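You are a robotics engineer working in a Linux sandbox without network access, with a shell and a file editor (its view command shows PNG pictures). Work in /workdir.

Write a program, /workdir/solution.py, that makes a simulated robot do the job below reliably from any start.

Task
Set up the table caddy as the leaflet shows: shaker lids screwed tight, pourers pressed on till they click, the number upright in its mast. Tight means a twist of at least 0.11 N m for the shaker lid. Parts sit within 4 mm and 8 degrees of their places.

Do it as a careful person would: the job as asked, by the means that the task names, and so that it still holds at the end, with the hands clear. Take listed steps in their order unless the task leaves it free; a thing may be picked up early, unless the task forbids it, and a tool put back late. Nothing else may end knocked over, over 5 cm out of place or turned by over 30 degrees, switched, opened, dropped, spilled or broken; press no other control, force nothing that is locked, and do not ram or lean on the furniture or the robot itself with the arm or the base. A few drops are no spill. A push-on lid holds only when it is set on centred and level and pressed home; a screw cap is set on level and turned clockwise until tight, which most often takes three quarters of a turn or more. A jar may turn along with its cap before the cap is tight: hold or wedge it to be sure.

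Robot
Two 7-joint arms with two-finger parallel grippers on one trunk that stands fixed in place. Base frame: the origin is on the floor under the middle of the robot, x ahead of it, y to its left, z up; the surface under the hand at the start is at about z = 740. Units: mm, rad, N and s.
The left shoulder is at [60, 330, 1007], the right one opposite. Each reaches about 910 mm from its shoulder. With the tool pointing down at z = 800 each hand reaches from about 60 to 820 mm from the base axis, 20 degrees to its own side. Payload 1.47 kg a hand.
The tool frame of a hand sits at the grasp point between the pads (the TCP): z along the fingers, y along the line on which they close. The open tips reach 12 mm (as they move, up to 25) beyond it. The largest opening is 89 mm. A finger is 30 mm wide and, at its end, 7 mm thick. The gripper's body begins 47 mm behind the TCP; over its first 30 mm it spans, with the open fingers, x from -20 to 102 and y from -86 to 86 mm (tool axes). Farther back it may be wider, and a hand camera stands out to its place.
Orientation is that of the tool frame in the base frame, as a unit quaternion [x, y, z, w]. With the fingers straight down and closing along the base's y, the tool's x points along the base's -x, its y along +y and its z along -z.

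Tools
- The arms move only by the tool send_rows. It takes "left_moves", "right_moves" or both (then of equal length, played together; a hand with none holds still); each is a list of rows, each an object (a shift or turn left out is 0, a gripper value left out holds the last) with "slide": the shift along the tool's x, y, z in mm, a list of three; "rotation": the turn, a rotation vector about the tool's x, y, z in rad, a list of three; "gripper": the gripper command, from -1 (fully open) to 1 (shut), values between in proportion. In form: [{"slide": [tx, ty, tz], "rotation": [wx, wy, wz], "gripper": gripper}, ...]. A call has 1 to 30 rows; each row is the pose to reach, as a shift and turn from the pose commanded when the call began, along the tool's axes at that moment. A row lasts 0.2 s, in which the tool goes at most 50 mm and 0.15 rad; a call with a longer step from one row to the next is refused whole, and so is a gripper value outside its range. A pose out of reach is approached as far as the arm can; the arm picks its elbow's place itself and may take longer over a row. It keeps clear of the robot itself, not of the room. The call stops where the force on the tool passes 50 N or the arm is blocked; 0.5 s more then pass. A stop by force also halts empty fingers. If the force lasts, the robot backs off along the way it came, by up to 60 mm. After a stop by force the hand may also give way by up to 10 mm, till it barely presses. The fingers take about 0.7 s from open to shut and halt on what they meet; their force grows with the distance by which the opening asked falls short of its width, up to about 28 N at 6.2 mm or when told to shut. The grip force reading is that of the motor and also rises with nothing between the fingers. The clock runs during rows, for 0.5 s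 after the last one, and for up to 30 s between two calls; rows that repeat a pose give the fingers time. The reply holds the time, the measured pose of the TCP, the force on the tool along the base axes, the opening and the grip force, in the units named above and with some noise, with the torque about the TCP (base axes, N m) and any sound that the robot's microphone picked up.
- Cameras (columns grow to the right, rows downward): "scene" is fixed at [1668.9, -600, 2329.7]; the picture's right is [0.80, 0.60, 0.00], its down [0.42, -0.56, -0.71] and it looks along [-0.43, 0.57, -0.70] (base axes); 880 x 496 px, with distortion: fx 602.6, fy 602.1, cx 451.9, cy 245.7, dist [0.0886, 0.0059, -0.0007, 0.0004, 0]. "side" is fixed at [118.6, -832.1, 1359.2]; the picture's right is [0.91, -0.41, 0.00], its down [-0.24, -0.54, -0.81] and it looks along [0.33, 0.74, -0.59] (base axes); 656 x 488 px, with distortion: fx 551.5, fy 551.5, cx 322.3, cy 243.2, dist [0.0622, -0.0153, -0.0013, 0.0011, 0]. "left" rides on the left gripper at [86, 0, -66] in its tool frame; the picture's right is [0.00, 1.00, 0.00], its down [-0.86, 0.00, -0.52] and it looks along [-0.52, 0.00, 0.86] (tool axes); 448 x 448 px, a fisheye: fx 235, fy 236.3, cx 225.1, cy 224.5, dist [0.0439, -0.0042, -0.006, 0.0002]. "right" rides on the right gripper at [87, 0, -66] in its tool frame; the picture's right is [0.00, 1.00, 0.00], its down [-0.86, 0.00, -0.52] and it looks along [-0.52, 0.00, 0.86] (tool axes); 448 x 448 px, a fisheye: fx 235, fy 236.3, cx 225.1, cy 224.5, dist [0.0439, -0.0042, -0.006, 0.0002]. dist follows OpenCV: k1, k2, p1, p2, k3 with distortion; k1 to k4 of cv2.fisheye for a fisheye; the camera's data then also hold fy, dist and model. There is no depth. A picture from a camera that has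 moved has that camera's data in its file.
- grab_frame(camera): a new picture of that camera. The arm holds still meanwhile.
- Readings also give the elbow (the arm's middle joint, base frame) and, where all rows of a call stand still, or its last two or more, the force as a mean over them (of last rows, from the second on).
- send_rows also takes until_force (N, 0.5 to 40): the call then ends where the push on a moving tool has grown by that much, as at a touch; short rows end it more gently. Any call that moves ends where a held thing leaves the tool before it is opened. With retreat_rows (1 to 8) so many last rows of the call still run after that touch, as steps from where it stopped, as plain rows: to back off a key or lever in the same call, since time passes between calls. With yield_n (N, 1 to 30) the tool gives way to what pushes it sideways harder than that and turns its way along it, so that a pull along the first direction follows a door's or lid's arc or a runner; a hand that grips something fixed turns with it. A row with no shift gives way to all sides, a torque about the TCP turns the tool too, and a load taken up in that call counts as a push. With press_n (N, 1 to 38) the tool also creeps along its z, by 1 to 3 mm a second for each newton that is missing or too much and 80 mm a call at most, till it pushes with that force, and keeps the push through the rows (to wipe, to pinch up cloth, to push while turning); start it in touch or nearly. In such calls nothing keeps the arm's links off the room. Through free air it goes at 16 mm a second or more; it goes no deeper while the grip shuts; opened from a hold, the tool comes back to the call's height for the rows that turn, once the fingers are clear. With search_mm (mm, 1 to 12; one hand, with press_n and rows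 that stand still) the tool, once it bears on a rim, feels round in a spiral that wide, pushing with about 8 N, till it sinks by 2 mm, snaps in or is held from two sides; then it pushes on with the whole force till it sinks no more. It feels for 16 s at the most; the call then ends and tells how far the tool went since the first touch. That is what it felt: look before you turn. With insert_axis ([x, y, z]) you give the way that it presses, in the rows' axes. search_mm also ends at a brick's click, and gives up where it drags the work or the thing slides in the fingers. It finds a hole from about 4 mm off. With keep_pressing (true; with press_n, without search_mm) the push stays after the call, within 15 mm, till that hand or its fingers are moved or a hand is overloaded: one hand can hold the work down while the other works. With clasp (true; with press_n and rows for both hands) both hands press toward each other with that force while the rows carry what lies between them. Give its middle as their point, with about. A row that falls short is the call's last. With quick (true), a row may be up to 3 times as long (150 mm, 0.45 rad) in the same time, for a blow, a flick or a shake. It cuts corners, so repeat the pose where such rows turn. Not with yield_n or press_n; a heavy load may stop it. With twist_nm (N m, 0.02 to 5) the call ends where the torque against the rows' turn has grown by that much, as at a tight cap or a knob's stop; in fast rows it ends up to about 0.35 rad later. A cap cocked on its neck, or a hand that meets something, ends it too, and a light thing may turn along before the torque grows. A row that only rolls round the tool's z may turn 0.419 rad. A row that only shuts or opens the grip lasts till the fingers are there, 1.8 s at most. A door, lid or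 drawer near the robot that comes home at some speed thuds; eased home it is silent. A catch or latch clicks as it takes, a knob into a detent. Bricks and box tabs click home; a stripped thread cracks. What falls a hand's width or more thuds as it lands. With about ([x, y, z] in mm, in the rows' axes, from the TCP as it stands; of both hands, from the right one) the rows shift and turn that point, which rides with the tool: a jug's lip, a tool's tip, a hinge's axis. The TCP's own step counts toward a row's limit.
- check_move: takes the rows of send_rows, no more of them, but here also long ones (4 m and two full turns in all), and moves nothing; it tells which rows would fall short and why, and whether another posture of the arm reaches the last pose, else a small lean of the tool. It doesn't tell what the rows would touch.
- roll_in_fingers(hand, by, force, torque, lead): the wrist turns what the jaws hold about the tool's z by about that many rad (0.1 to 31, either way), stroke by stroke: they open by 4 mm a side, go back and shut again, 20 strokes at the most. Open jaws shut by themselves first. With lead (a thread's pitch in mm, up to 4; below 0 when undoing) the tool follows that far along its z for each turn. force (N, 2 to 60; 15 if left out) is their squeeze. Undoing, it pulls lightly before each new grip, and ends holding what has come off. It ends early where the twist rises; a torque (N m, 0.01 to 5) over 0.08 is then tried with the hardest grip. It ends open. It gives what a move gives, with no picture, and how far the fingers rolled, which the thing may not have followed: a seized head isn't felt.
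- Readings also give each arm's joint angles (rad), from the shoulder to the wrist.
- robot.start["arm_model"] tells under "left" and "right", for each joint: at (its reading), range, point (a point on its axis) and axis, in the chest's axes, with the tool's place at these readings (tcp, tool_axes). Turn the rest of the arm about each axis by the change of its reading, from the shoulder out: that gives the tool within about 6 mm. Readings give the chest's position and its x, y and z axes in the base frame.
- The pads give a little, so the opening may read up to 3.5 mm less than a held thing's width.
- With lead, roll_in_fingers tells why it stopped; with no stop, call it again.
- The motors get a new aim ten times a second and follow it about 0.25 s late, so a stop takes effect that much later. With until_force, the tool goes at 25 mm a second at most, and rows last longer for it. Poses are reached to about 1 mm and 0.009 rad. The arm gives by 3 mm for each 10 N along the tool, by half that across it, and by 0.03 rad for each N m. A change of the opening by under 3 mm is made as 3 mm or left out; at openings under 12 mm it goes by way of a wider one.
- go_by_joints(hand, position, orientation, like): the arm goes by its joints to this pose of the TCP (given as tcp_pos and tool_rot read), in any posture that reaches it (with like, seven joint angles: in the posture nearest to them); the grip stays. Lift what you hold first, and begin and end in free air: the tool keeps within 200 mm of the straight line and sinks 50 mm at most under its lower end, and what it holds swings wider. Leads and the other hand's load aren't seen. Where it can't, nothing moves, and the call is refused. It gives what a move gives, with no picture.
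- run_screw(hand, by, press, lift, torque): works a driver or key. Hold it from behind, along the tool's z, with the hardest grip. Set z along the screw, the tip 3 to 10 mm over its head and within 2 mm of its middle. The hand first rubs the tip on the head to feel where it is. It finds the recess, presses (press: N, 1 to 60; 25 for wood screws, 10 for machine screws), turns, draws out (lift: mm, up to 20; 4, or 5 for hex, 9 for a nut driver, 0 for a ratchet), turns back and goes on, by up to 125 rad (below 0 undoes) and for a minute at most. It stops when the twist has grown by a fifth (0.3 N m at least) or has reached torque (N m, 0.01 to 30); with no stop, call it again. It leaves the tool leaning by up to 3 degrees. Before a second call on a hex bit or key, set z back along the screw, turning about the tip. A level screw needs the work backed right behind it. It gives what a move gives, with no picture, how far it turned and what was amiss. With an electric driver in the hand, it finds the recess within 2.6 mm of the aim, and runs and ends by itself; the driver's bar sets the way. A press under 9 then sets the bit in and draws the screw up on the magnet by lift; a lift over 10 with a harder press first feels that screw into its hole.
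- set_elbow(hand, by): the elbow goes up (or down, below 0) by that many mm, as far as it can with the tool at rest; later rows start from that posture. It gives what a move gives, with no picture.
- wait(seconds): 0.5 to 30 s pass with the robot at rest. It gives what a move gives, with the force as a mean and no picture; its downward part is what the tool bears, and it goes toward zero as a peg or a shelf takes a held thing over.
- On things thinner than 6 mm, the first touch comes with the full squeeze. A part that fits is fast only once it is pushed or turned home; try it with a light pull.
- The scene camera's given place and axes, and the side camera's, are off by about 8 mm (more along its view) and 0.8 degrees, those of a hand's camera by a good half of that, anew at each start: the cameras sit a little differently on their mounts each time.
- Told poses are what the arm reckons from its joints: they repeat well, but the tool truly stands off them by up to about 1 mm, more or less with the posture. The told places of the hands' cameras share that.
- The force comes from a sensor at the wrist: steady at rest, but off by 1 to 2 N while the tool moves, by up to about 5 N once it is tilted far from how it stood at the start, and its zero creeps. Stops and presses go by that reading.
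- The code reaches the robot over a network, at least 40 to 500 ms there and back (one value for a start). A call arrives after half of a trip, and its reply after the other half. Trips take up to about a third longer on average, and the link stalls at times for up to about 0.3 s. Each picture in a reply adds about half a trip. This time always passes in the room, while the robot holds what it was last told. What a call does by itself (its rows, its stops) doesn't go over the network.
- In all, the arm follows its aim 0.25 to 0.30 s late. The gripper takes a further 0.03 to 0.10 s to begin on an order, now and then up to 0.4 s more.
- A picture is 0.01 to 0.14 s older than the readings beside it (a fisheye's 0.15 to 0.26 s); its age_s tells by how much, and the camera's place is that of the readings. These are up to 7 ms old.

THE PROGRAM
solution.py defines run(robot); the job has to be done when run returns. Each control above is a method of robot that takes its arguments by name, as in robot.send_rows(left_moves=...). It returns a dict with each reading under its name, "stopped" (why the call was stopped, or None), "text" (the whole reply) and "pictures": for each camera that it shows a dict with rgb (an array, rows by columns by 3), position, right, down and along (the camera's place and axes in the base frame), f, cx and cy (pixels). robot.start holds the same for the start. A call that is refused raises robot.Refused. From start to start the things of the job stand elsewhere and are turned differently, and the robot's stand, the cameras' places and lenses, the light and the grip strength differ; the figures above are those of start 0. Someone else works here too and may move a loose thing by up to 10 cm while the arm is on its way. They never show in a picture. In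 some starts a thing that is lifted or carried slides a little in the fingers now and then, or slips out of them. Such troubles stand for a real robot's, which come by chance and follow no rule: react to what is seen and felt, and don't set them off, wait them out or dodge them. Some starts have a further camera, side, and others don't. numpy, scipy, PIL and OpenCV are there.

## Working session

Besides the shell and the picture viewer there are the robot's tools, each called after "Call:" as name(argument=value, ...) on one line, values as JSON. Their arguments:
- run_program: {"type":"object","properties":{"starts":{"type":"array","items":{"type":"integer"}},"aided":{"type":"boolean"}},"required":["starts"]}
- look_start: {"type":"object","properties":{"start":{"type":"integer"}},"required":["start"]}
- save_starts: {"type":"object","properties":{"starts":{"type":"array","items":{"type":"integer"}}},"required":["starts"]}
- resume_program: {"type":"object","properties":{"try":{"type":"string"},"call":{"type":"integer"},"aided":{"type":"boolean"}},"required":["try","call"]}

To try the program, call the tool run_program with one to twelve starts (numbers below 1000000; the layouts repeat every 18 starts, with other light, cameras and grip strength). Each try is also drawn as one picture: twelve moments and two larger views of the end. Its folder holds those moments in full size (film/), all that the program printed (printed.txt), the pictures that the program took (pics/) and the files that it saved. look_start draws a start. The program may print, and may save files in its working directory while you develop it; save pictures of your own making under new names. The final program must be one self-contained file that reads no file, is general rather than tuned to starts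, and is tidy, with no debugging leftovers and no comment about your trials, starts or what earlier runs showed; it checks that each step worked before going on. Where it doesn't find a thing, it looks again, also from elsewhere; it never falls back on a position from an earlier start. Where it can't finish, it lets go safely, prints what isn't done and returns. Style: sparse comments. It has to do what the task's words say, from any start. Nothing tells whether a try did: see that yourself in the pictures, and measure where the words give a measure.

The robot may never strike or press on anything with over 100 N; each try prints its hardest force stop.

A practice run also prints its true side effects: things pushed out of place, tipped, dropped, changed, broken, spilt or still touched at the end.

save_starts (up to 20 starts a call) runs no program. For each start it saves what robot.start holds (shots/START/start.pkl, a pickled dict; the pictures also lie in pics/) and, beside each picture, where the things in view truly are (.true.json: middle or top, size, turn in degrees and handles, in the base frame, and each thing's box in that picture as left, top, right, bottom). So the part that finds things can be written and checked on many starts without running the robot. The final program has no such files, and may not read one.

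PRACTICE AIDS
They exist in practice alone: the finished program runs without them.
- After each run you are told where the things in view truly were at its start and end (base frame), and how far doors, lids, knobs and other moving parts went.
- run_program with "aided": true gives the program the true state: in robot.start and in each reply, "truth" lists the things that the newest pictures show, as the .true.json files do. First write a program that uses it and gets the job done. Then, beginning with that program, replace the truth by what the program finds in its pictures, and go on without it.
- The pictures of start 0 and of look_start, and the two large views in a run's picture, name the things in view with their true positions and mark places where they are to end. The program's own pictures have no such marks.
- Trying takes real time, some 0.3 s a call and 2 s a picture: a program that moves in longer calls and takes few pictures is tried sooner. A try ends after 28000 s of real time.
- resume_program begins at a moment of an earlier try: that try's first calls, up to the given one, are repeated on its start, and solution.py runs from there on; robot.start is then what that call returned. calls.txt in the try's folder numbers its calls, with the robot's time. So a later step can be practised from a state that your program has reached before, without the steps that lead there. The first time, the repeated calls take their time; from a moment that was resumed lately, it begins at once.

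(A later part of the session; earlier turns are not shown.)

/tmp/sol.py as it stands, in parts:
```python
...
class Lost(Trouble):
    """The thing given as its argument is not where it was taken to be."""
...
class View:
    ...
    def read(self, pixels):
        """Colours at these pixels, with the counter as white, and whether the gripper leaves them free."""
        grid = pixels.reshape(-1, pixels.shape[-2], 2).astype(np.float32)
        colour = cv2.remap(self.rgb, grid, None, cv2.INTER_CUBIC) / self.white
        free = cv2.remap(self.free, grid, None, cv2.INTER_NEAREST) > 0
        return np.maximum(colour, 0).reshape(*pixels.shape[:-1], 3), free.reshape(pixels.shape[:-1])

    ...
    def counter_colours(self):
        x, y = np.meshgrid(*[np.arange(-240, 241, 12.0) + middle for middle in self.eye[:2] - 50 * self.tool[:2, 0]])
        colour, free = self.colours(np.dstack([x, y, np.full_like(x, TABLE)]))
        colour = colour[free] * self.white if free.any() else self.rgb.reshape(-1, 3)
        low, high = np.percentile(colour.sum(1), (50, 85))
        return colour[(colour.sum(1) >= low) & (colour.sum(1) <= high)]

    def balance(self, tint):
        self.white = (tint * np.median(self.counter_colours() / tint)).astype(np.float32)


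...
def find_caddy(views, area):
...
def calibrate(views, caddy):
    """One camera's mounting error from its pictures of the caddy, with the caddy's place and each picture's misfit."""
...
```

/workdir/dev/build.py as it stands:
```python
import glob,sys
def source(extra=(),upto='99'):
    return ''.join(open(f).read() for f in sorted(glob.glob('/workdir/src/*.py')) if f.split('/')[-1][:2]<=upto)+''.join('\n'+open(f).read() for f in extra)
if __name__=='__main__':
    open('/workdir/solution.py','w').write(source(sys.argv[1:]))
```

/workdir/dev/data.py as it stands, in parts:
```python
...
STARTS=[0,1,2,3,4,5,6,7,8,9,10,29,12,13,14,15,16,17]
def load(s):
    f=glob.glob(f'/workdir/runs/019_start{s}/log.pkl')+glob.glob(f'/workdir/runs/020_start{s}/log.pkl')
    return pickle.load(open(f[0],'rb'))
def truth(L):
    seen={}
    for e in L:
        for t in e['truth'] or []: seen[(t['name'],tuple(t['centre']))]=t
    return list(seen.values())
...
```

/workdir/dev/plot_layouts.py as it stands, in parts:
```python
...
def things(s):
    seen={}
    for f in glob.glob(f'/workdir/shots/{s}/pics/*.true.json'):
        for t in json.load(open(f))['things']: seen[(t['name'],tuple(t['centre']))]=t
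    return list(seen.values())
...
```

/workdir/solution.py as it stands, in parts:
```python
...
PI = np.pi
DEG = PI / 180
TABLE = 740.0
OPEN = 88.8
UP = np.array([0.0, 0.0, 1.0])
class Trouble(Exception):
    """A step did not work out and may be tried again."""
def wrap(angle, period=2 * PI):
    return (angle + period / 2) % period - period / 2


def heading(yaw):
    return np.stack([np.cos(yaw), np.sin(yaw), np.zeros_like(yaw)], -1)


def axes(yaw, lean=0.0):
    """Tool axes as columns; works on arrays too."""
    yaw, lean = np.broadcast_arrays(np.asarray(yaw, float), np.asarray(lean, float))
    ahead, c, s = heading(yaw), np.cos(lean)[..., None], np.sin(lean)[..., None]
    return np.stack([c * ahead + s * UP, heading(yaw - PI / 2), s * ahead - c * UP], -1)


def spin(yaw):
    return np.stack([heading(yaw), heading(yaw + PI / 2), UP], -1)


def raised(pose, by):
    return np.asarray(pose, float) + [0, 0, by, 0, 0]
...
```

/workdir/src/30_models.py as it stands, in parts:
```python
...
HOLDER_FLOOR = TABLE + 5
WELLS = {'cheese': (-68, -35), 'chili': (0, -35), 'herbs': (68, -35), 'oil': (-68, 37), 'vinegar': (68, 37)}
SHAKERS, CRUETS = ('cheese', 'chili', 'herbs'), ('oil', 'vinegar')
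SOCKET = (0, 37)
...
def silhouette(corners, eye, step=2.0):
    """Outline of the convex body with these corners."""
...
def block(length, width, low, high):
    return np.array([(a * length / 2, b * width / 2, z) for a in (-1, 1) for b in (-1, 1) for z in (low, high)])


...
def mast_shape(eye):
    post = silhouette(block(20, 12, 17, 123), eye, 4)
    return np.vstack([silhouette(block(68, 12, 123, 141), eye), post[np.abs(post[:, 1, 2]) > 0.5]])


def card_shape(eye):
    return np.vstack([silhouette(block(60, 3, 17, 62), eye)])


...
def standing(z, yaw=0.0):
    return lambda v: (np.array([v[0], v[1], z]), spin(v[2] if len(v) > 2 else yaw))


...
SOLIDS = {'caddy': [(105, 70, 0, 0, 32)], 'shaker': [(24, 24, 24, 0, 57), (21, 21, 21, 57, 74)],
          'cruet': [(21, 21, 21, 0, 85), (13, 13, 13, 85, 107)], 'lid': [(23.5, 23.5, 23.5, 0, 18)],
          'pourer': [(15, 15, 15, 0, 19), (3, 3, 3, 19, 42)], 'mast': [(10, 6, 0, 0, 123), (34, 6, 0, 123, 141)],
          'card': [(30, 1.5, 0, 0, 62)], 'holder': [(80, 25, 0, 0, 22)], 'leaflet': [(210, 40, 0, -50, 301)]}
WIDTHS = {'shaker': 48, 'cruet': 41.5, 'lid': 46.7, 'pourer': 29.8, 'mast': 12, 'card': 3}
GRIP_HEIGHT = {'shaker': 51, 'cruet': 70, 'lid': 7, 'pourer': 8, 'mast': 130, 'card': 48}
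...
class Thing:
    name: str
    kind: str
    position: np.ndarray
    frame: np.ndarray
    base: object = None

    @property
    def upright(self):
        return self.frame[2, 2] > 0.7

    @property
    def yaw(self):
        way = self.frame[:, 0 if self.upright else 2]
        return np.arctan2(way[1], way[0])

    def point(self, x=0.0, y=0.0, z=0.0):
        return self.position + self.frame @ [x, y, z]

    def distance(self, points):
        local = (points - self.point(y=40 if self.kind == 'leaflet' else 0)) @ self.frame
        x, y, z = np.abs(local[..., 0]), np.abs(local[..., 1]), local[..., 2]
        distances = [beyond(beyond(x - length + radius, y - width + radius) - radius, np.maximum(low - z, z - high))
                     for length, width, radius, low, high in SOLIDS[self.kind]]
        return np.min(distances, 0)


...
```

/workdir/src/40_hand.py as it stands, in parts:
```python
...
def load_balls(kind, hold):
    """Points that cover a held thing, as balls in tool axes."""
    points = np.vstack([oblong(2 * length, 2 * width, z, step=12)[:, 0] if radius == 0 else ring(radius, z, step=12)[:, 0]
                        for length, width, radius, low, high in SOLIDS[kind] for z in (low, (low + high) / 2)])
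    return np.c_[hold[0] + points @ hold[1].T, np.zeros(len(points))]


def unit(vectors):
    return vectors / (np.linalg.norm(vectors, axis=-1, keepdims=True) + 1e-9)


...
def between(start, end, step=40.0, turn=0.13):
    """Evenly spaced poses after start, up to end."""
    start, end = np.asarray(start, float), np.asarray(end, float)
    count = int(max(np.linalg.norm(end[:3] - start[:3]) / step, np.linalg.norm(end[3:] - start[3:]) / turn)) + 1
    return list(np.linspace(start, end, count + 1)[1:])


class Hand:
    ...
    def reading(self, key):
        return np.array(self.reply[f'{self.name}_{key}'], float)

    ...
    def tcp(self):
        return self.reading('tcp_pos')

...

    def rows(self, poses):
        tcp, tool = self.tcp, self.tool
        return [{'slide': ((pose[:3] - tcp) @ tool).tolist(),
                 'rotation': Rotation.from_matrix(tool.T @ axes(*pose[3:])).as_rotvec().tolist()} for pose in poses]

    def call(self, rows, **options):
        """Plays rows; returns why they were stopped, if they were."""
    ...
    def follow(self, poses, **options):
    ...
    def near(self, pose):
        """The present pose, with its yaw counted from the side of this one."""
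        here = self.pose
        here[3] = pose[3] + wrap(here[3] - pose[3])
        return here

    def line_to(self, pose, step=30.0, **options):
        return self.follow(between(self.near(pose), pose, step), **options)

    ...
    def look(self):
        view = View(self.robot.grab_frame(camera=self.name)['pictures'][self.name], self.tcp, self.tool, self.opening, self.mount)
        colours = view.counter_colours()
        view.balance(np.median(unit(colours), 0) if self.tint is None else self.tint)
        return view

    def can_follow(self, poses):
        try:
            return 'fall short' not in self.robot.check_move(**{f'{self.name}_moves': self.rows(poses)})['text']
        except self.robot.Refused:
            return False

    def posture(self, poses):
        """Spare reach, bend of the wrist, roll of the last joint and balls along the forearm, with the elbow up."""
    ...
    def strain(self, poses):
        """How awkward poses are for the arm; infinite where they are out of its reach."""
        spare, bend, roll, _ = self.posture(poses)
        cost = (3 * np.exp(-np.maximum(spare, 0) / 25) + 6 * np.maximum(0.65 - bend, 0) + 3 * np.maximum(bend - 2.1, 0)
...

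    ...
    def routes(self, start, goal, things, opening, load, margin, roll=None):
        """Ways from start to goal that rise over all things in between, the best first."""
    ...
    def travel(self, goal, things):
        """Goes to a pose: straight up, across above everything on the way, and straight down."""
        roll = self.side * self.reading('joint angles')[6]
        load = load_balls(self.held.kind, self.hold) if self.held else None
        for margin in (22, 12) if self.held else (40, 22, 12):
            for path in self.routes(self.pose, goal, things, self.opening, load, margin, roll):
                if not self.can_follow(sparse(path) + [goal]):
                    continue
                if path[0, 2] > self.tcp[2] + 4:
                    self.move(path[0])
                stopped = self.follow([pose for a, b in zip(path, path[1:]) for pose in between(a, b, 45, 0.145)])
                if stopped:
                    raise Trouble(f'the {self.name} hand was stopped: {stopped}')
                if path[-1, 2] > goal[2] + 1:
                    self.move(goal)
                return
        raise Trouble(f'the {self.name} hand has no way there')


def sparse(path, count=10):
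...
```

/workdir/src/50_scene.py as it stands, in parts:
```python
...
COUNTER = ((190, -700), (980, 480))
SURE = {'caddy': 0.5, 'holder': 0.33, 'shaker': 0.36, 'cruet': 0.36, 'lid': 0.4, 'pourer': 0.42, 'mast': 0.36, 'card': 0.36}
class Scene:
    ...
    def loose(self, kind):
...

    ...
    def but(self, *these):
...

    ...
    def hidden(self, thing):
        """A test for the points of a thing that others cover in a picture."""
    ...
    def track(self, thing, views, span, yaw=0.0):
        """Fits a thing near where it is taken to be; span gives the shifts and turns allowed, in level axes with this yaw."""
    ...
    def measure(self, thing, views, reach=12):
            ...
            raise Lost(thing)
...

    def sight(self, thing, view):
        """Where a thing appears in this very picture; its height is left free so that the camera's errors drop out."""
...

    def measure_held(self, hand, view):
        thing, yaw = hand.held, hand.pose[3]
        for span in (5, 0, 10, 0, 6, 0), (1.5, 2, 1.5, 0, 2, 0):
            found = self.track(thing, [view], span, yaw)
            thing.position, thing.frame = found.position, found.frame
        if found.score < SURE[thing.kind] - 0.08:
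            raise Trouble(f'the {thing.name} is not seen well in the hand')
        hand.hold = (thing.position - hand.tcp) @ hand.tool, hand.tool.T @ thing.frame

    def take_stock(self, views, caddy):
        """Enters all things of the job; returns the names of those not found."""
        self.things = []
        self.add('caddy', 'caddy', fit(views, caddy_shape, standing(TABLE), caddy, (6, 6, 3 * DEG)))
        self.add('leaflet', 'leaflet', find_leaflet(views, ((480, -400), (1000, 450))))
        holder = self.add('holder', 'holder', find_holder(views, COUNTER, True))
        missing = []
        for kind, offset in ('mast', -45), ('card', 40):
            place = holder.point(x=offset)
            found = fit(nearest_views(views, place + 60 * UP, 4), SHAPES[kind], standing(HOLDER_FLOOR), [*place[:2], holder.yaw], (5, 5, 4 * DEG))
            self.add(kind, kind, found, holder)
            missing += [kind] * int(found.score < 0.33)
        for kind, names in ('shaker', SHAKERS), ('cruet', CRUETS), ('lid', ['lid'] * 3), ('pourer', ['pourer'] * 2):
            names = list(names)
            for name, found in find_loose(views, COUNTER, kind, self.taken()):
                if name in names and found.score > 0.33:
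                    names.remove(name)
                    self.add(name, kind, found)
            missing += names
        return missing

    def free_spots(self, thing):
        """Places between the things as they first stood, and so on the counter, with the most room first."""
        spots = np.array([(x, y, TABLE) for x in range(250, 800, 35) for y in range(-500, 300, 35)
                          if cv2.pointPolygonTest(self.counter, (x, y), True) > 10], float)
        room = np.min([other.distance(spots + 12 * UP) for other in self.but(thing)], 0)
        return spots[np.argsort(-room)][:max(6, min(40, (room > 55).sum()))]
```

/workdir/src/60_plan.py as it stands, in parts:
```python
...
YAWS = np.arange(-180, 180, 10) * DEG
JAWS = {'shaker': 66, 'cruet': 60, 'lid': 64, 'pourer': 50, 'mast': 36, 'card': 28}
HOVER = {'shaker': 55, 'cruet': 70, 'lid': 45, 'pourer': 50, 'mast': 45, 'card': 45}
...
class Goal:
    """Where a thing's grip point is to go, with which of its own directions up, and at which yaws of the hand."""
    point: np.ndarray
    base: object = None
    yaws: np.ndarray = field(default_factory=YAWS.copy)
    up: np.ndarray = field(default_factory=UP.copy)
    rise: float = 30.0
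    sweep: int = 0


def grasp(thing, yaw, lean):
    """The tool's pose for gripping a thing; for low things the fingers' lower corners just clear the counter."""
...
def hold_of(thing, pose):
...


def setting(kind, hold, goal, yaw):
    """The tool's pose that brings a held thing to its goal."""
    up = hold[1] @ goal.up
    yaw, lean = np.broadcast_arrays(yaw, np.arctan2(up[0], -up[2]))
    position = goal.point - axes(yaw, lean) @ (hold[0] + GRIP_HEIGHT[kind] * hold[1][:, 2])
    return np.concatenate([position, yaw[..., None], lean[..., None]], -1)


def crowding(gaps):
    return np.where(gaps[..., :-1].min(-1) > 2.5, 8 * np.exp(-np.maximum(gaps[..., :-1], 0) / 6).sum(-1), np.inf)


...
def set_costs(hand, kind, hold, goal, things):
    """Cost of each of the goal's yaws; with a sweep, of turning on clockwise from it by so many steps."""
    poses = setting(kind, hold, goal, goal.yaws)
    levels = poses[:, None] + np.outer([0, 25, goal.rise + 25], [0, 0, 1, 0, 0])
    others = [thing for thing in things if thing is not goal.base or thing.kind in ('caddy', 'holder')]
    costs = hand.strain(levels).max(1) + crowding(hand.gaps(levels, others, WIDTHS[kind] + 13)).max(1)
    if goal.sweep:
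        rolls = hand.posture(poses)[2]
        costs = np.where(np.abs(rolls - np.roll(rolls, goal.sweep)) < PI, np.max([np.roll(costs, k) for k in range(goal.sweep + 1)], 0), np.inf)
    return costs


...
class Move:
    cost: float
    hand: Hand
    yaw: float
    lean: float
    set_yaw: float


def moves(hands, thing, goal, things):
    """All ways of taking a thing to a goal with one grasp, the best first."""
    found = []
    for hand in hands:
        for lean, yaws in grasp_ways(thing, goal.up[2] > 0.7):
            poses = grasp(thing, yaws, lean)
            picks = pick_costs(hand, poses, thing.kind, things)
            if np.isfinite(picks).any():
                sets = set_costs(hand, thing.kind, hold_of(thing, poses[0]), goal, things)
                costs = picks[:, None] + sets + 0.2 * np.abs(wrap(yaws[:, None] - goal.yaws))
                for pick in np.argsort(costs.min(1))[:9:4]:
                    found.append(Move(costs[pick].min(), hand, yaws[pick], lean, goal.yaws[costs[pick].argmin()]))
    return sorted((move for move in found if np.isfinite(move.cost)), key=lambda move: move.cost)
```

View /workdir/v/a.png

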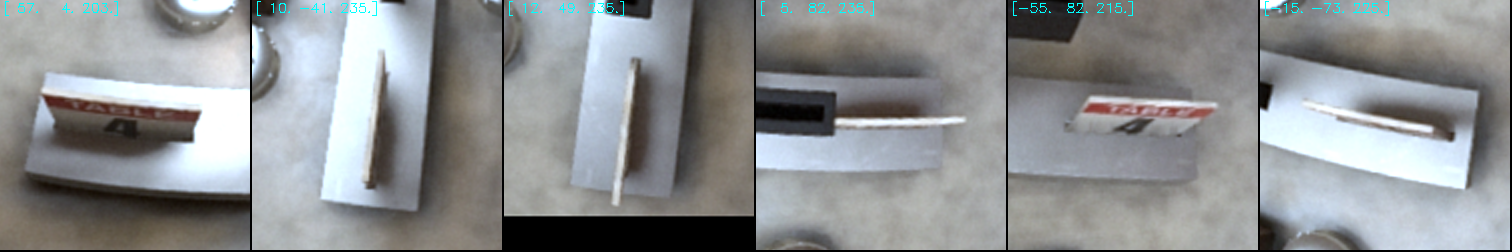

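```bash
cd /workdir && python3 - <<'E'
s=open('src/60_plan.py').read()
s=s.replace('''    """Where a thing's grip point is to go, with which of its own directions up, and at which yaws of the hand."""
    point: np.ndarray
    base: object = None
    yaws: np.ndarray = field(default_factory=YAWS.copy)
    up: np.ndarray = field(default_factory=UP.copy)
    rise: float = 30.0
    sweep: int = 0
''','''    """Where a thing is to go: the place of its foot in a base's axes (or on the counter), and how it may be turned."""
    foot: np.ndarray
    base: object = None
    turns: tuple = ()
    up: np.ndarray = field(default_factory=UP.copy)
    rise: float = 15.0
    back: float = 0.0
    sweep: int = 0

    @property
    def place(self):
        return self.base.point(*self.foot) if self.base else self.foot

    def yaws(self, hold):
        """The hand's yaws that give the thing one of its turns."""
        if not self.turns:
            return YAWS
        way = axes(0.0, self.lean(hold)) @ hold[1][:, 0 if self.up[2] > 0.7 else 2]
        return np.array(self.turns) + (self.base.yaw if self.base else 0) - np.arctan2(way[1], way[0])

    def lean(self, hold):
        up = hold[1] @ self.up
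        return np.arctan2(up[0], -up[2])

    def pose(self, hold, yaw):
        yaw, lean = np.broadcast_arrays(yaw, self.lean(hold))
        return np.concatenate([self.place - axes(yaw, lean) @ hold[0], yaw[..., None], lean[..., None]], -1)

    def lookout(self, pose):
        """From where the hand sees both its load and the goal."""
        return np.concatenate([pose[..., :3] + (self.rise + self.back / 2) * UP - self.back * heading(pose[..., 3]), pose[..., 3:]], -1)
''')
i=s.index('def setting'); j=s.index('def crowding'); s=s[:i]+s[j:]
s=s.replace('''    poses = setting(kind, hold, goal, goal.yaws)
    levels = poses[:, None] + np.outer([0, 25, goal.rise + 25], [0, 0, 1, 0, 0])
''','''    poses = goal.pose(hold, goal.yaws(hold))
    levels = np.stack([poses, raised(poses, 25), raised(poses, goal.rise + 25), goal.lookout(poses)], 1)
''')
s=s.replace('''                sets = set_costs(hand, thing.kind, hold_of(thing, poses[0]), goal, things)
                costs = picks[:, None] + sets + 0.2 * np.abs(wrap(yaws[:, None] - goal.yaws))
''','''                hold = hold_of(thing, poses[0])
                ends = goal.yaws(hold)
                costs = picks[:, None] + set_costs(hand, thing.kind, hold, goal, things) + 0.2 * np.abs(wrap(yaws[:, None] - ends))
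''').replace("goal.yaws[costs[pick].argmin()]","ends[costs[pick].argmin()]").replace("Move(costs[pick].min(), hand,","Move(costs[pick].min(), thing, hand,").replace("    cost: float\n    hand: Hand","    cost: float\n    thing: Thing\n    hand: Hand")
open('src/60_plan.py','w').write(s)
s=open('src/30_models.py').read()
s=s.replace("""    return np.vstack([silhouette(block(68, 12, 123, 141), eye), post[np.abs(post[:, 1, 2]) > 0.5]])""","""    return np.vstack([silhouette(block(68, 12, 123, 141), eye), post[post[:, 0, 2] < 121]])""").replace("block(20, 12, 17, 123), eye, 4)","block(20, 12, 0, 123), eye, 3)")
s=s.replace("np.vstack([silhouette(block(60, 3, 17, 62), eye)])","silhouette(block(60, 3, 0, 62), eye, 1.5)")
open('src/30_models.py','w').write(s)
E
cat > src/70_moves.py <<'E'


# ---------------------------------------------------------------- looking, fetching and bringing

class Worker:
    def __init__(self, robot):
        self.hands = [Hand(robot, 'left'), Hand(robot, 'right')]
        self.scene = Scene()

    def obstacles(self, hand, *but):
        other = self.hands[hand is self.hands[0]]
        return self.scene.but(hand.held, *but) + [Thing('hand', 'hand', other.tcp, np.eye(3))]

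    def go(self, hand, pose):
        hand.travel(np.array(pose, float), self.obstacles(hand))

    def park(self, hand):
        rest = np.array([310, 450 * hand.side, 1050, 50 * DEG * hand.side, 0])
        if np.linalg.norm(hand.tcp - rest[:3]) > 30:
            self.go(hand, rest)

    def use(self, hand):
        self.park(self.hands[hand is self.hands[0]])

    def survey(self):
        """Looks over the counter with both hands, calibrates their cameras on the caddy and finds all things."""
        left = self.hands[0]
        self.use(left)
        left.grip(OPEN)
        self.go(left, (520, 0, 1060, 0, 10 * DEG))
        caddy = find_caddy([left.look()], COUNTER)
        x, y = np.clip(caddy[:2], (430, -100), (640, 100))
        views = []
        for hand in self.hands:
            self.use(hand)
            hand.grip(OPEN)
            side, out, seen = hand.side, 40 - 40 * hand.side, []
            for ahead, aside, z, yaw, lean in ((-70, y * side, 985, 0, 10), (-40, 60, 1030, -30, 15), (-40, 130 + out, 1000, -100, 10),
                                               (-30, 250 + out, 1030, 0, 20), (-40, 220 + out, 1000, 80, 10), (-80, 280 + out, 1010, 135, 0)):
                self.go(hand, (x + ahead, aside * side, z, yaw * side * DEG, lean * DEG))
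                seen.append(hand.look())
            hand.tint = np.median(unit(np.vstack([view.counter_colours() for view in seen])), 0)
            for view in seen:
                view.balance(hand.tint)
            hand.mount, caddy, misfits = calibrate(seen, caddy)
            views += seen
        missing = self.scene.take_stock(views, caddy)
        if missing:
            raise Trouble('not found: ' + ', '.join(missing))
        places = [thing.position[:2] for thing in self.scene.but(self.scene['leaflet'])]
        self.scene.counter = cv2.convexHull(np.float32(places))

    def works(self, move, goal):
        """Whether the arm has a way for the whole of a move."""
        hand, thing = move.hand, move.thing
        pick = grasp(thing, move.yaw, move.lean)
        hover, hold = raised(pick, HOVER[thing.kind]), hold_of(thing, pick)
        end = goal.pose(hold, move.set_yaw)
        there = hand.routes(hand.pose, hover, self.obstacles(hand), JAWS[thing.kind], None, 22, hand.roll)
        on = hand.routes(hover, goal.lookout(end), self.obstacles(hand, thing), WIDTHS[thing.kind], load_balls(thing.kind, hold), 14)
        return bool(there and on) and hand.can_follow(sparse(there[0]) + [pick] + sparse(on[0]) + [end])

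    def choose(self, things, goal, limit=np.inf):
        found = [move for thing in things for move in moves(self.hands, thing, goal, self.scene.but(thing)) if move.cost < limit]
        for move in sorted(found, key=lambda move: move.cost)[:12]:
            self.use(move.hand)
            if self.works(move, goal):
                return move
        return None

    def stopovers(self, thing, goal):
        """Places on the counter from which a thing can be taken to its goal, as goals, the best first."""
        spots = self.scene.free_spots(thing, goal.place)
        options = []
        for spot in spots:
            for yaw in [thing.yaw] if thing.upright else np.arange(0, 360, 40) * DEG:
                turn = spin(yaw - thing.yaw)
                grip = thing.point(z=GRIP_HEIGHT[thing.kind])
                there = replace(thing, position=spot + turn @ (thing.position - [*grip[:2], TABLE]), frame=turn @ thing.frame)
                onward = moves(self.hands, there, goal, self.scene.but(thing))
                if onward:
                    stop = Goal(there.position, turns=() if thing.upright else (yaw,), up=thing.frame[2])
                    options.append((onward[0].cost + np.linalg.norm(spot[:2] - grip[:2]) / 200, stop))
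        return [stop for _, stop in sorted(options, key=lambda option: option[0])]

    def fetch(self, things, goal):
        """Picks up one of these things so that it can go to the goal, laying it elsewhere first if need be."""
        move = self.choose(things, goal, 7)
        for thing in [] if move else things:
            if thing.kind not in ('mast', 'card'):
                for stop in self.stopovers(thing, goal)[:8]:
                    first = self.choose([thing], stop, 9)
                    if first:
                        self.take(first)
                        self.put_down(first.hand, stop, first.set_yaw)
                        move = self.choose([thing], goal)
                        break
            if move:
                break
        move = move or self.choose(things, goal)
        if not move:
            raise Trouble(f'no grasp takes the {things[0].name} to its place')
        self.take(move)
        return move

    def take(self, move):
        hand, thing, kind = move.hand, move.thing, move.thing.kind
        offset = 0.0 if thing.upright and kind not in ('mast', 'card') else 1.0
        yaw = move.yaw - offset * thing.yaw

        def pose():
            return grasp(thing, yaw + offset * thing.yaw, move.lean)

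        hand.grip(JAWS[kind])
        self.go(hand, raised(pose(), HOVER[kind]))
        view = hand.look()
        if thing.base:
            self.scene.measure(thing.base, [view])
        self.scene.measure(thing, [view], 4 if thing.base else 12)
        hand.move(raised(pose(), HOVER[kind] - 12))
        if hand.line_to(pose(), 5, until_force=8) and hand.tcp[2] > pose()[2] + 2.5:
            hand.move(raised(hand.pose, HOVER[kind]))
            raise Lost(thing)
        self.scene.measure(thing, [hand.look()], 5)
        hand.call([{'gripper': 1}])
        if not -3.8 < hand.opening - WIDTHS[kind] < 2 or hand.opening < 1:
            hand.grip(JAWS[kind])
            hand.move(raised(hand.pose, HOVER[kind]))
            raise Lost(thing)
        position, frame = hold_of(thing, hand.pose)
        grip = position + GRIP_HEIGHT[kind] * frame[:, 2]
        if kind in ('mast', 'card') or not thing.upright:
            axis = frame[:, 0 if thing.upright else 2]
            frame = Rotation.align_vectors([axis * [1, 0, 1]], [axis])[0].as_matrix() @ frame
        hand.held, hand.hold, thing.base = thing, (grip * [1, 0, 1] - GRIP_HEIGHT[kind] * frame[:, 2], frame), None
        hand.move(raised(hand.pose, 28), 12)

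    def bring(self, hand, goal, yaw):
        """Carries the held thing to just above its goal; returns the goal as it was seen and the tool's pose at it."""
        kind = hand.held.kind
        for _ in range(4):
            yaws = goal.yaws(hand.hold)
            costs = set_costs(hand, kind, hand.hold, goal, self.obstacles(hand)) + np.abs(wrap(yaws - yaw))
            if not np.isfinite(costs).any():
                raise Trouble(f'the {hand.held.name} cannot be set down as it is held')
            yaw = yaws[costs.argmin()]
            planned = goal.pose(hand.hold, yaw)
            self.go(hand, goal.lookout(planned))
            view = hand.look()
            self.scene.measure_held(hand, view)
            seen = goal
            if goal.base:
                if goal.base.base:
                    self.scene.measure(goal.base.base, [view])
                seen = replace(goal, base=self.scene.sight(goal.base, view))
            yaws = seen.yaws(hand.hold)
            pose = seen.pose(hand.hold, yaws[np.abs(wrap(yaws - yaw)).argmin()])
            if np.linalg.norm(pose[:3] - planned[:3]) < 8:
                hand.move(raised(pose, goal.rise), 15)
                return seen, pose
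        raise Trouble(f'the place for the {hand.held.name} does not keep still')

    def let_go(self, hand, base):
        thing, hand.held = hand.held, None
        thing.base = base
        hand.grip(WIDTHS[thing.kind] + 14)
        hand.move(raised(hand.pose, HOVER[thing.kind]), 15)
        return thing

    def put_down(self, hand, goal, yaw):
        _, pose = self.bring(hand, goal, yaw)
        hand.line_to(raised(pose, -4), 2, until_force=3)
        thing = self.let_go(hand, None)
        grip = thing.point(z=GRIP_HEIGHT[thing.kind])
        thing.position, thing.frame = (standing(TABLE) if thing.upright else lying)([*grip[:2], thing.yaw])
        self.scene.measure(thing, [hand.look()])
E
cat > src/80_job.py <<'E'


# ---------------------------------------------------------------- the steps of the leaflet

PITCH = 4.0
TIGHT = 0.17


class Job(Worker):
    def settle(self, hand, pose, within=0.35):
        """Gets the hand exactly over a place; it always comes from the same side, since the joints stick."""
        for _ in range(4):
            if np.linalg.norm(hand.tcp[:2] - pose[:2]) < within:
                break
            hand.follow([pose + [3, 3, 3, 0, 0]] * 2 + [pose + [1, 1, 1.5, 0, 0], pose])

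    def sink(self, hand, pose, force, by=3.0, step=2.5):
        """Lowers the held thing till it bears; returns how far above the pose it then is."""
        hand.line_to(raised(pose, -by), step, until_force=force)
        return hand.tcp[2] - pose[2]

    def feel_in(self, hand, pose):
        """Lowers the held thing into a hole, feeling round for it if it lands on the rim."""
        if self.sink(hand, pose, 4) > 4:
            hand.call([{}] * 3, press_n=6, search_mm=4, insert_axis=(-UP @ hand.tool).tolist())
        return hand.tcp[2] - pose[2] < 4

    def confirm(self, hand, goal, turn=0):
        """Lets go and checks in a picture that the thing sits in its place."""
        thing = self.let_go(hand, goal.base)
        view = hand.look()
        self.scene.measure(self.scene['caddy'], [view], 6)
        thing.position, thing.frame = goal.place, spin(thing.yaw)
        found = self.scene.track(thing, [view], (5, 5, 4, 0, 0, turn))
        self.scene.shift(thing, found.position * [1, 1, 0] + goal.place * UP, found.frame)
        if found.score < SURE[thing.kind] - 0.06 or np.linalg.norm(found.position - goal.place) > 4:
            raise Trouble(f'the {thing.name} does not sit in its place')

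    def insert(self, thing, goal):
        move = self.fetch([thing], goal)
        hand = move.hand
        for _ in range(3):
            _, pose = self.bring(hand, goal, move.set_yaw)
            self.settle(hand, raised(pose, goal.rise), 0.6)
            if self.feel_in(hand, pose):
                return self.confirm(hand, goal)
            hand.move(raised(hand.pose, 15), 8)
        raise Trouble(f'the {thing.name} does not go in')

    def seat_jar(self, name):
        self.insert(self.scene[name], Goal((*WELLS[name], 8), self.scene['caddy'], rise=36))

    def seat_mast(self):
        self.insert(self.scene['mast'], Goal((*SOCKET, 8), self.scene['caddy'], turns=(0, PI), rise=36))

    def screw_lid(self, name):
        goal = Goal((0, 0, 62), self.scene[name], rise=22, back=40, sweep=6)
        move = self.fetch(self.scene.loose('lid'), goal)
        hand = move.hand
        for _ in range(3):
            seen, pose = self.bring(hand, goal, move.set_yaw)
            self.settle(hand, raised(pose, goal.rise), 0.6)
            if 2 < self.sink(hand, pose, 4, 0, 1.5) < 9.5:
                self.tighten(hand, seen)
                return self.confirm(hand, goal)
            hand.move(raised(hand.pose, 15), 8)
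        raise Trouble('the lid does not sit on the neck')

    def stroke_range(self, hand, goal):
        """The yaws between which the hand can turn about the lid, clockwise."""
        costs = set_costs(hand, 'lid', hand.hold, replace(goal, sweep=0, back=0, rise=0), self.obstacles(hand, self.scene[goal.base.name]))
        here = int(np.abs(wrap(YAWS - hand.pose[3])).argmin())
        costs, rolls = np.roll(costs, -here), np.roll(hand.posture(goal.pose(hand.hold, YAWS))[2], -here)
        fine = costs <= costs[np.arange(-goal.sweep, 1)].max() + 0.8
        ahead, behind = (int(np.argmin(np.r_[[fine[k * way] and abs(rolls[k * way] - rolls[0]) < 2.6 for k in range(1, 13)], False])) for way in (-1, 1))
        ahead = max(ahead, 4)
        yaw = hand.pose[3]
        return yaw + min(behind, 14 - ahead) * 10 * DEG, yaw - ahead * 10 * DEG

    def tighten(self, hand, goal):
        """Turns the lid stroke by stroke, pressing the jar down so that it holds, till the twist says tight."""
        lid, hold = hand.held, hand.hold
        first, last = self.stroke_range(hand, goal)
        yaw, turned, height = hand.near([0, 0, 0, last + 1, 0])[3], 0.0, lid.position[2] - goal.place[2]
        for _ in range(24):
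            extra = np.clip((turned - 3.4 * PI) / (0.6 * PI), 0, 2)
            angles = np.linspace(0, last - yaw, int((yaw - last) / 0.1) + 2)[1:]
            start = goal.pose(hold, yaw)
            shift = np.r_[hand.tcp - start[:3], 0, 0]
            down = (-UP @ hand.tool).tolist()
            hand.call([{}] * 4, press_n=8 + 2 * min(extra, 1), insert_axis=down, keep_pressing=True)
            shift[2] = hand.tcp[2] - start[2]
            rows = hand.rows([raised(goal.pose(hold, yaw + angle) + shift, max(PITCH * angle / (2 * PI), -height)) for angle in angles])
            stopped = hand.call(rows, press_n=8 + 2 * min(extra, 1), insert_axis=down, twist_nm=TIGHT)
            done = wrap(yaw - hand.pose[3] - 1) + 1
            turned, height, yaw = turned + done, max(height - PITCH * done / (2 * PI), 0), yaw - done
            if stopped and turned > 1.5 * PI:
                return
            hand.held = None
            hand.grip(WIDTHS['lid'] + 13)
            hand.follow([raised(goal.pose(hold, angle), height) for angle in np.linspace(yaw, first, int((first - yaw) / 0.13) + 2)[1:]])
            yaw = first
            hand.call([{'gripper': 1}])
            hand.held = lid
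        raise Trouble('the lid does not get tight')

    def press_pourer(self, name):
        goal = Goal((0, 0, 94), self.scene[name], rise=30)
        move = self.fetch(self.scene.loose('pourer'), goal)
        hand = move.hand
        for _ in range(3):
            _, pose = self.bring(hand, goal, move.set_yaw)
            self.settle(hand, raised(pose, goal.rise), 0.6)
            if self.sink(hand, pose, 4, 2, 1.5) < 6:
                hand.line_to(raised(hand.pose, -20), 0.75, until_force=38)
                if 'heard' in hand.reply:
                    return self.confirm(hand, goal)
            hand.move(raised(hand.pose, 20), 8)
        raise Trouble('the pourer does not click')

    def slot_card(self):
        goal = Goal((0, 0, 128), self.scene['mast'], turns=(0, PI), rise=32)
        move = self.fetch([self.scene['card']], goal)
        hand = move.hand
        for _ in range(3):
            seen, pose = self.bring(hand, goal, move.set_yaw)
            if self.enter_slot(hand, seen, pose) and self.sink(hand, pose, 4, 3, 1.0) < 3:
                return self.confirm(hand, goal, 4)
            hand.move(raised(hand.pose, 22), 8)
        raise Trouble('the card does not go into the slot')

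    def enter_slot(self, hand, goal, pose):
        """Dips one corner of the card into the slot, slides it to the slot's end and swings the card upright."""
        way = 1 if hand.strain(pose + [0, 0, 20, 0, 10 * DEG]) < hand.strain(pose + [0, 0, 20, 0, -10 * DEG]) else -1
        along, across = heading(pose[3]) * way, heading(pose[3] + PI / 2)
        corner = (goal.place - 30 * along - pose[:3]) @ axes(*pose[3:])

        def tipped(tilt, inset, depth, aside):
            lean = pose[4] + way * tilt * DEG
            place = goal.place + (inset - 30) * along + aside * across + (13 - depth) * UP
            return np.r_[place - axes(pose[3], lean) @ corner, pose[3], lean]

        for aside in 0, 0.8, -0.8, 1.6, -1.6:
            hand.move(tipped(10, 8, -5, aside), 10)
            self.settle(hand, tipped(10, 8, -5, aside))
            if self.sink(hand, tipped(10, 8, 5, aside), 2, 0, 0.8) < 2:
                hand.follow(between(tipped(10, 8, 5, aside), tipped(6, -1.5, 5, aside), 1.5)
                            + between(tipped(6, -1.5, 5, aside), tipped(0, -1.5, 5, aside), 0.7), until_force=4)
                return abs(hand.pose[4] - pose[4]) < 1.5 * DEG
        return False

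    def steps(self):
        return ([(f'{name} shaker in its well', self.seat_jar, name) for name in SHAKERS]
                + [(f'lid on the {name} shaker', self.screw_lid, name) for name in SHAKERS]
                + [(f'{name} cruet in its well', self.seat_jar, name) for name in CRUETS]
                + [(f'pourer on the {name} cruet', self.press_pourer, name) for name in CRUETS]
                + [('mast in its socket', self.seat_mast), ('number in the mast', self.slot_card)])

    def work(self):
        self.survey()
        for _, step, *names in self.steps():
            step(*names)
        for hand in self.hands:
            self.park(hand)


def run(robot):
    Job(robot).work()
E
python3 - <<'E'
s=open('/workdir/src/40_hand.py').read()
s=s.replace('''    def rows(self''','''    @property
    def roll(self):
        return self.side * self.reading('joint angles')[6]

    def rows(self''').replace("        roll = self.side * self.reading('joint angles')[6]\n","").replace("load, margin, roll):\n                if not","load, margin, self.roll):\n                if not")
open('/workdir/src/40_hand.py','w').write(s)
s=open('/workdir/src/30_models.py').read()
s=s.replace("'leaflet': [(210, 40, 0, -50, 301)]}","'leaflet': [(210, 40, 0, -50, 301)],\n          'hand': [(90, 90, 90, -20, 300)]}")
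open('/workdir/src/30_models.py','w').write(s)
s=open('/workdir/src/50_scene.py').read()
s=s.replace("def free_spots(self, thing):","def free_spots(self, thing, near):").replace("and so on the counter, with the most room first.","and so on the counter: roomy ones, spread out, near a point.")
s=s.replace("""        return spots[np.argsort(-room)][:max(6, min(40, (room > 55).sum()))]
""","""        chosen = []
        for index in np.argsort(np.linalg.norm(spots - near, axis=1) / 8 - np.minimum(room, 100)):
            if room[index] > 42 and len(chosen) < 12 and all(np.linalg.norm(spots[index] - spot) > 60 for spot in chosen):
                chosen.append(spots[index])
        return chosen
""")
s=s.replace("""            missing += [kind] * int(found.score < 0.33)""","""            missing += [kind] * int(found.score < 0.3)""")
s=s.replace("""standing(HOLDER_FLOOR), [*place[:2], holder.yaw], (5, 5, 4 * DEG))""","""standing(HOLDER_FLOOR), [*place[:2], holder.yaw],
                        (5, 5, 4 * DEG), self.hidden(None))""")
s=s.replace("""        for span in (5, 0, 10, 0, 6, 0), (1.5, 2, 1.5, 0, 2, 0):""","""        for span in [(0, 1.5, 8, 0, 0, 0)] if thing.kind == 'card' else [(5, 0, 10, 0, 6, 0), (1.5, 2, 1.5, 0, 2, 0)]:""")
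open('/workdir/src/50_scene.py','w').write(s)
E
cat > dev/trace.py <<'E'
import pickle as _pk, time as _time, traceback as _tb, copy as _cp
np.set_printoptions(precision=1,suppress=True,linewidth=200)
_LOG=[]; _FITS=[]; _F=open('notes.txt','w'); _S={'truth':None,'calls':0,'clock':0}
def note(*a): print(f"[{_S['calls']} {_S['clock']:.0f}s]",*a,file=_F,flush=True)
class _Proxy:
    def __init__(s,r): s._r=r; s.start=r.start; s.Refused=r.Refused
    def __getattr__(s,n):
        def f(**k):
            try: r=getattr(s._r,n)(**k)
            except s.Refused as e: note('REFUSED',n,str(e)[:200]); raise
            _S['calls']+=1; _S['clock']=r.get('clock',_S['clock'])
            if n=='grab_frame': _S['pic']=r['pictures'][k['camera']]; _S['truth']=r.get('truth')
            elif n=='check_move':
                if 'fall short' in r['text']: note('  check:',r['text'][:260].replace('\n',' '))
            else:
                h='left' if 'left_moves' in k or k.get('hand')=='left' else 'right'; rows=k.get(h+'_moves',[])
                o={a:(np.round(b,2).tolist() if a!='keep_pressing' else b) for a,b in k.items() if not a.endswith('_moves') and a not in('insert_axis','hand')}
                if rows and 'gripper' in rows[0]: o['g']=round(rows[0]['gripper'],2)
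                x={a:b for a,b in r.items() if a=='heard' or 'out of reach' in a or 'went since' in a}
                R=Rotation.from_quat(r[h+'_tool_rot']).as_matrix()
                note('   >',h[0],len(rows),o or '',np.array(r[h+'_tcp_pos']),'%.1f %.1f'%(np.degrees(np.arctan2(R[0,1],-R[1,1])),np.degrees(np.arctan2(R[2,0],-R[2,2]))),'F',r[h+'_ft_force'],'Tz',r[h+'_wrist_torque'][2],'w',r[h+'_grip_width'],'j67',r[h+'_joint angles'][5:],(r['stopped'] or '').split('):')[-1][:60],x or '')
            return r
        return f
def _wrap(cls,name,after=None,before=None):
    f=getattr(cls,name) if cls else globals()[name]
    def g(*a,**k):
        if before: before(*a,**k)
        r=f(*a,**k)
        if after: after(r,*a,**k)
        return r
    setattr(cls,name,g) if cls else globals().__setitem__(name,g)
def _look(v,h):
    v.index=len(_LOG); v.truth=_S['truth']; note('  look',v.index)
    _LOG.append(dict(cam=h.name,tag=_S.get('tag',''),pic=_S['pic'],state={k:x for k,x in h.reply.items() if k not in('pictures','truth','text')},truth=_S['truth'],mount=h.mount.copy(),white=v.white))
_NM={'caddy':'table caddy','holder':'number holder','mast':'number mast','card':'table number card','lid':'shaker lid','herbs':'herb shaker'}
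def _err(thing,pos,fr,T):
    n=_NM.get(thing.name,thing.name if thing.kind=='pourer' else thing.name+' '+thing.kind); c=[t for t in T or [] if t['name']==n]
    if not c or thing.kind=='leaflet': return ''
    mid=pos+fr[:,2]*SOLIDS[thing.kind][-1][4]/2; t=min(c,key=lambda t:np.linalg.norm(mid-t['centre']))
    return f"err {mid-t['centre']} tilt {np.degrees(np.arccos(min(1,fr[2,2]))):.1f}/{t['tilt']}"
def _track(r,sc,thing,views,span,yaw=0.):
    v=views[-1]; _FITS.append(dict(view=v.index,kind=thing.kind,name=thing.name,position=r.position,frame=r.frame,score=r.score,span=span,yaw=yaw,start=(thing.position,thing.frame),things=[(t.name,t.kind,t.position,t.frame) for t in sc.things if t is not thing]))
    note('  fit',len(_FITS)-1,thing.name,'v',v.index,span,'score %.2f seen %.2f'%(r.score,r.seen),'d',(r.position-thing.position)@spin(yaw),_err(thing,r.position,r.frame,v.truth))
_wrap(Hand,'look',_look); _wrap(Scene,'track',_track)
_wrap(None,'calibrate',lambda r,*a:note('calibrate',r[0],r[1],np.round(r[2],2).tolist()))
_wrap(Scene,'take_stock',lambda r,sc,views,c:note('stock',r,[(t.name,t.position.round().tolist()) for t in sc.things]))
_wrap(Worker,'take',None,lambda s,m:note('TAKE',m.thing.name,m.hand.name,'cost %.1f yaw %.0f lean %.0f set %.0f'%(m.cost,*np.degrees([m.yaw,m.lean,m.set_yaw]))))
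_wrap(Worker,'works',lambda r,s,m,g:r or note('  no way',m.thing.name,m.hand.name,'cost %.1f yaw %.0f lean %.0f set %.0f'%(m.cost,*np.degrees([m.yaw,m.lean,m.set_yaw]))))
for _n in('seat_jar','screw_lid','press_pourer','seat_mast','slot_card','put_down','bring','tighten','confirm','enter_slot','refind','recover','stopovers'):
    if hasattr(Job,_n): _wrap(Job,_n,None,lambda s,*a,_n=_n,**k:(note('==',_n,*[x if isinstance(x,str) else getattr(x,'name','') for x in a]),_S.update(tag=_n)))
def _tinit(s,*a): Exception.__init__(s,*a); note('TROUBLE',type(s).__name__,getattr(a[0],'name',a[0]) if a else '')
Trouble.__init__=_tinit
_run=run
def run(robot):
    t=_time.time()
    try: _run(_Proxy(robot))
    except Exception: note(_tb.format_exc()); print('EXC',_tb.format_exc()[-300:])
    finally: note('end real %.0f'%(_time.time()-t)); _pk.dump(_LOG,open('log.pkl','wb')); _pk.dump(_FITS,open('fits.pkl','wb'))
E
python3 dev/build.py dev/trace.py && python3 -c "
import ast;ast.parse(open('/workdir/solution.py').read())"; cd dev; python3 -c "
from h import *
print(set((t['name'],t['tilt']) for s in STARTS for t in truth(load(s))))"
```

```text
{('pourer', 90), ('herb shaker', 0), ('shaker lid', 0), ('spout head', 0), ('number mast', 0), ('table number card', 0), ('caddy leaflet', 0), ('table caddy', 0), ('number holder', 0), ('vinegar cruet', 0), ('cheese shaker', 0), ('pump knob', 0), ('chili shaker', 0), ('portion collar', 0), ('guide bush', 0), ('oil cruet', 0)}
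```

Call:
run_program(starts=[0], aided=true)

```text
start 0: the program ran to its end; ended at 9 s after 7 calls; force stops 0; side effects: none; picture: runs/021_start0/film.png
truly, at the start (base frame, mm): table caddy middle [349.0, -108.0, 756.0], turned 173.0 degrees; cheese shaker middle [357.0, 268.0, 777.0], turned 34.0 degrees; chili shaker middle [524.0, 119.0, 777.0], turned 66.0 degrees; herb shaker middle [332.0, 129.0, 777.0], turned -65.0 degrees; oil cruet middle [370.0, 25.0, 793.0], turned 67.0 degrees; vinegar cruet middle [510.0, -9.0, 793.0], turned -47.0 degrees; number mast middle [503.0, -245.0, 815.0], turned -96.0 degrees; table number card middle [494.0, -330.0, 776.0], turned -96.0 degrees; shaker lid middle [322.0, -335.0, 749.0], turned -35.0 degrees; shaker lid middle [577.0, -235.0, 749.0], turned 84.0 degrees; shaker lid middle [410.0, -291.0, 749.0], turned -101.0 degrees; pourer middle [300.0, -265.0, 755.0], turned 7.0 degrees; pourer middle [383.0, -478.0, 755.0], turned 168.0 degrees; caddy leaflet middle [692.0, 30.0, 873.0], turned -88.0 degrees; number holder middle [499.0, -290.0, 751.0], turned -96.0 degrees
truly, at the end (base frame, mm): table caddy middle [349.0, -108.0, 756.0], turned 173.0 degrees; cheese shaker middle [357.0, 268.0, 777.0], turned 34.0 degrees; chili shaker middle [524.0, 119.0, 777.0], turned 66.0 degrees; herb shaker middle [332.0, 129.0, 777.0], turned -65.0 degrees; oil cruet middle [370.0, 25.0, 793.0], turned 67.0 degrees; vinegar cruet middle [510.0, -9.0, 793.0], turned -47.0 degrees; number mast middle [503.0, -245.0, 815.0], turned -96.0 degrees; table number card middle [494.0, -330.0, 776.0], turned -96.0 degrees; shaker lid middle [322.0, -335.0, 749.0], turned -35.0 degrees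; shaker lid middle [577.0, -235.0, 749.0], turned 84.0 degrees; shaker lid middle [410.0, -291.0, 749.0], turned -101.0 degrees; pourer middle [300.0, -265.0, 755.0], turned 7.0 degrees; pourer middle [383.0, -478.0, 755.0], turned 168.0 degrees; caddy leaflet middle [692.0, 30.0, 873.0], turned -88.0 degrees; number holder middle [499.0, -290.0, 751.0], turned -96.0 degrees
EXC on.py", line 1030, in go
    hand.travel(np.array(pose, float), self.obstacles(hand))
    ~~~~~~~~~~~^^^^^^^^^^^^^^^^^^^^^^^^^^^^^^^^^^^^^^^^^^^^^
  File "solution.py", line 771, in travel
    raise Trouble(f'the {self.name} hand has no way there')
<run_path>.Trouble: the left hand has no way there
```

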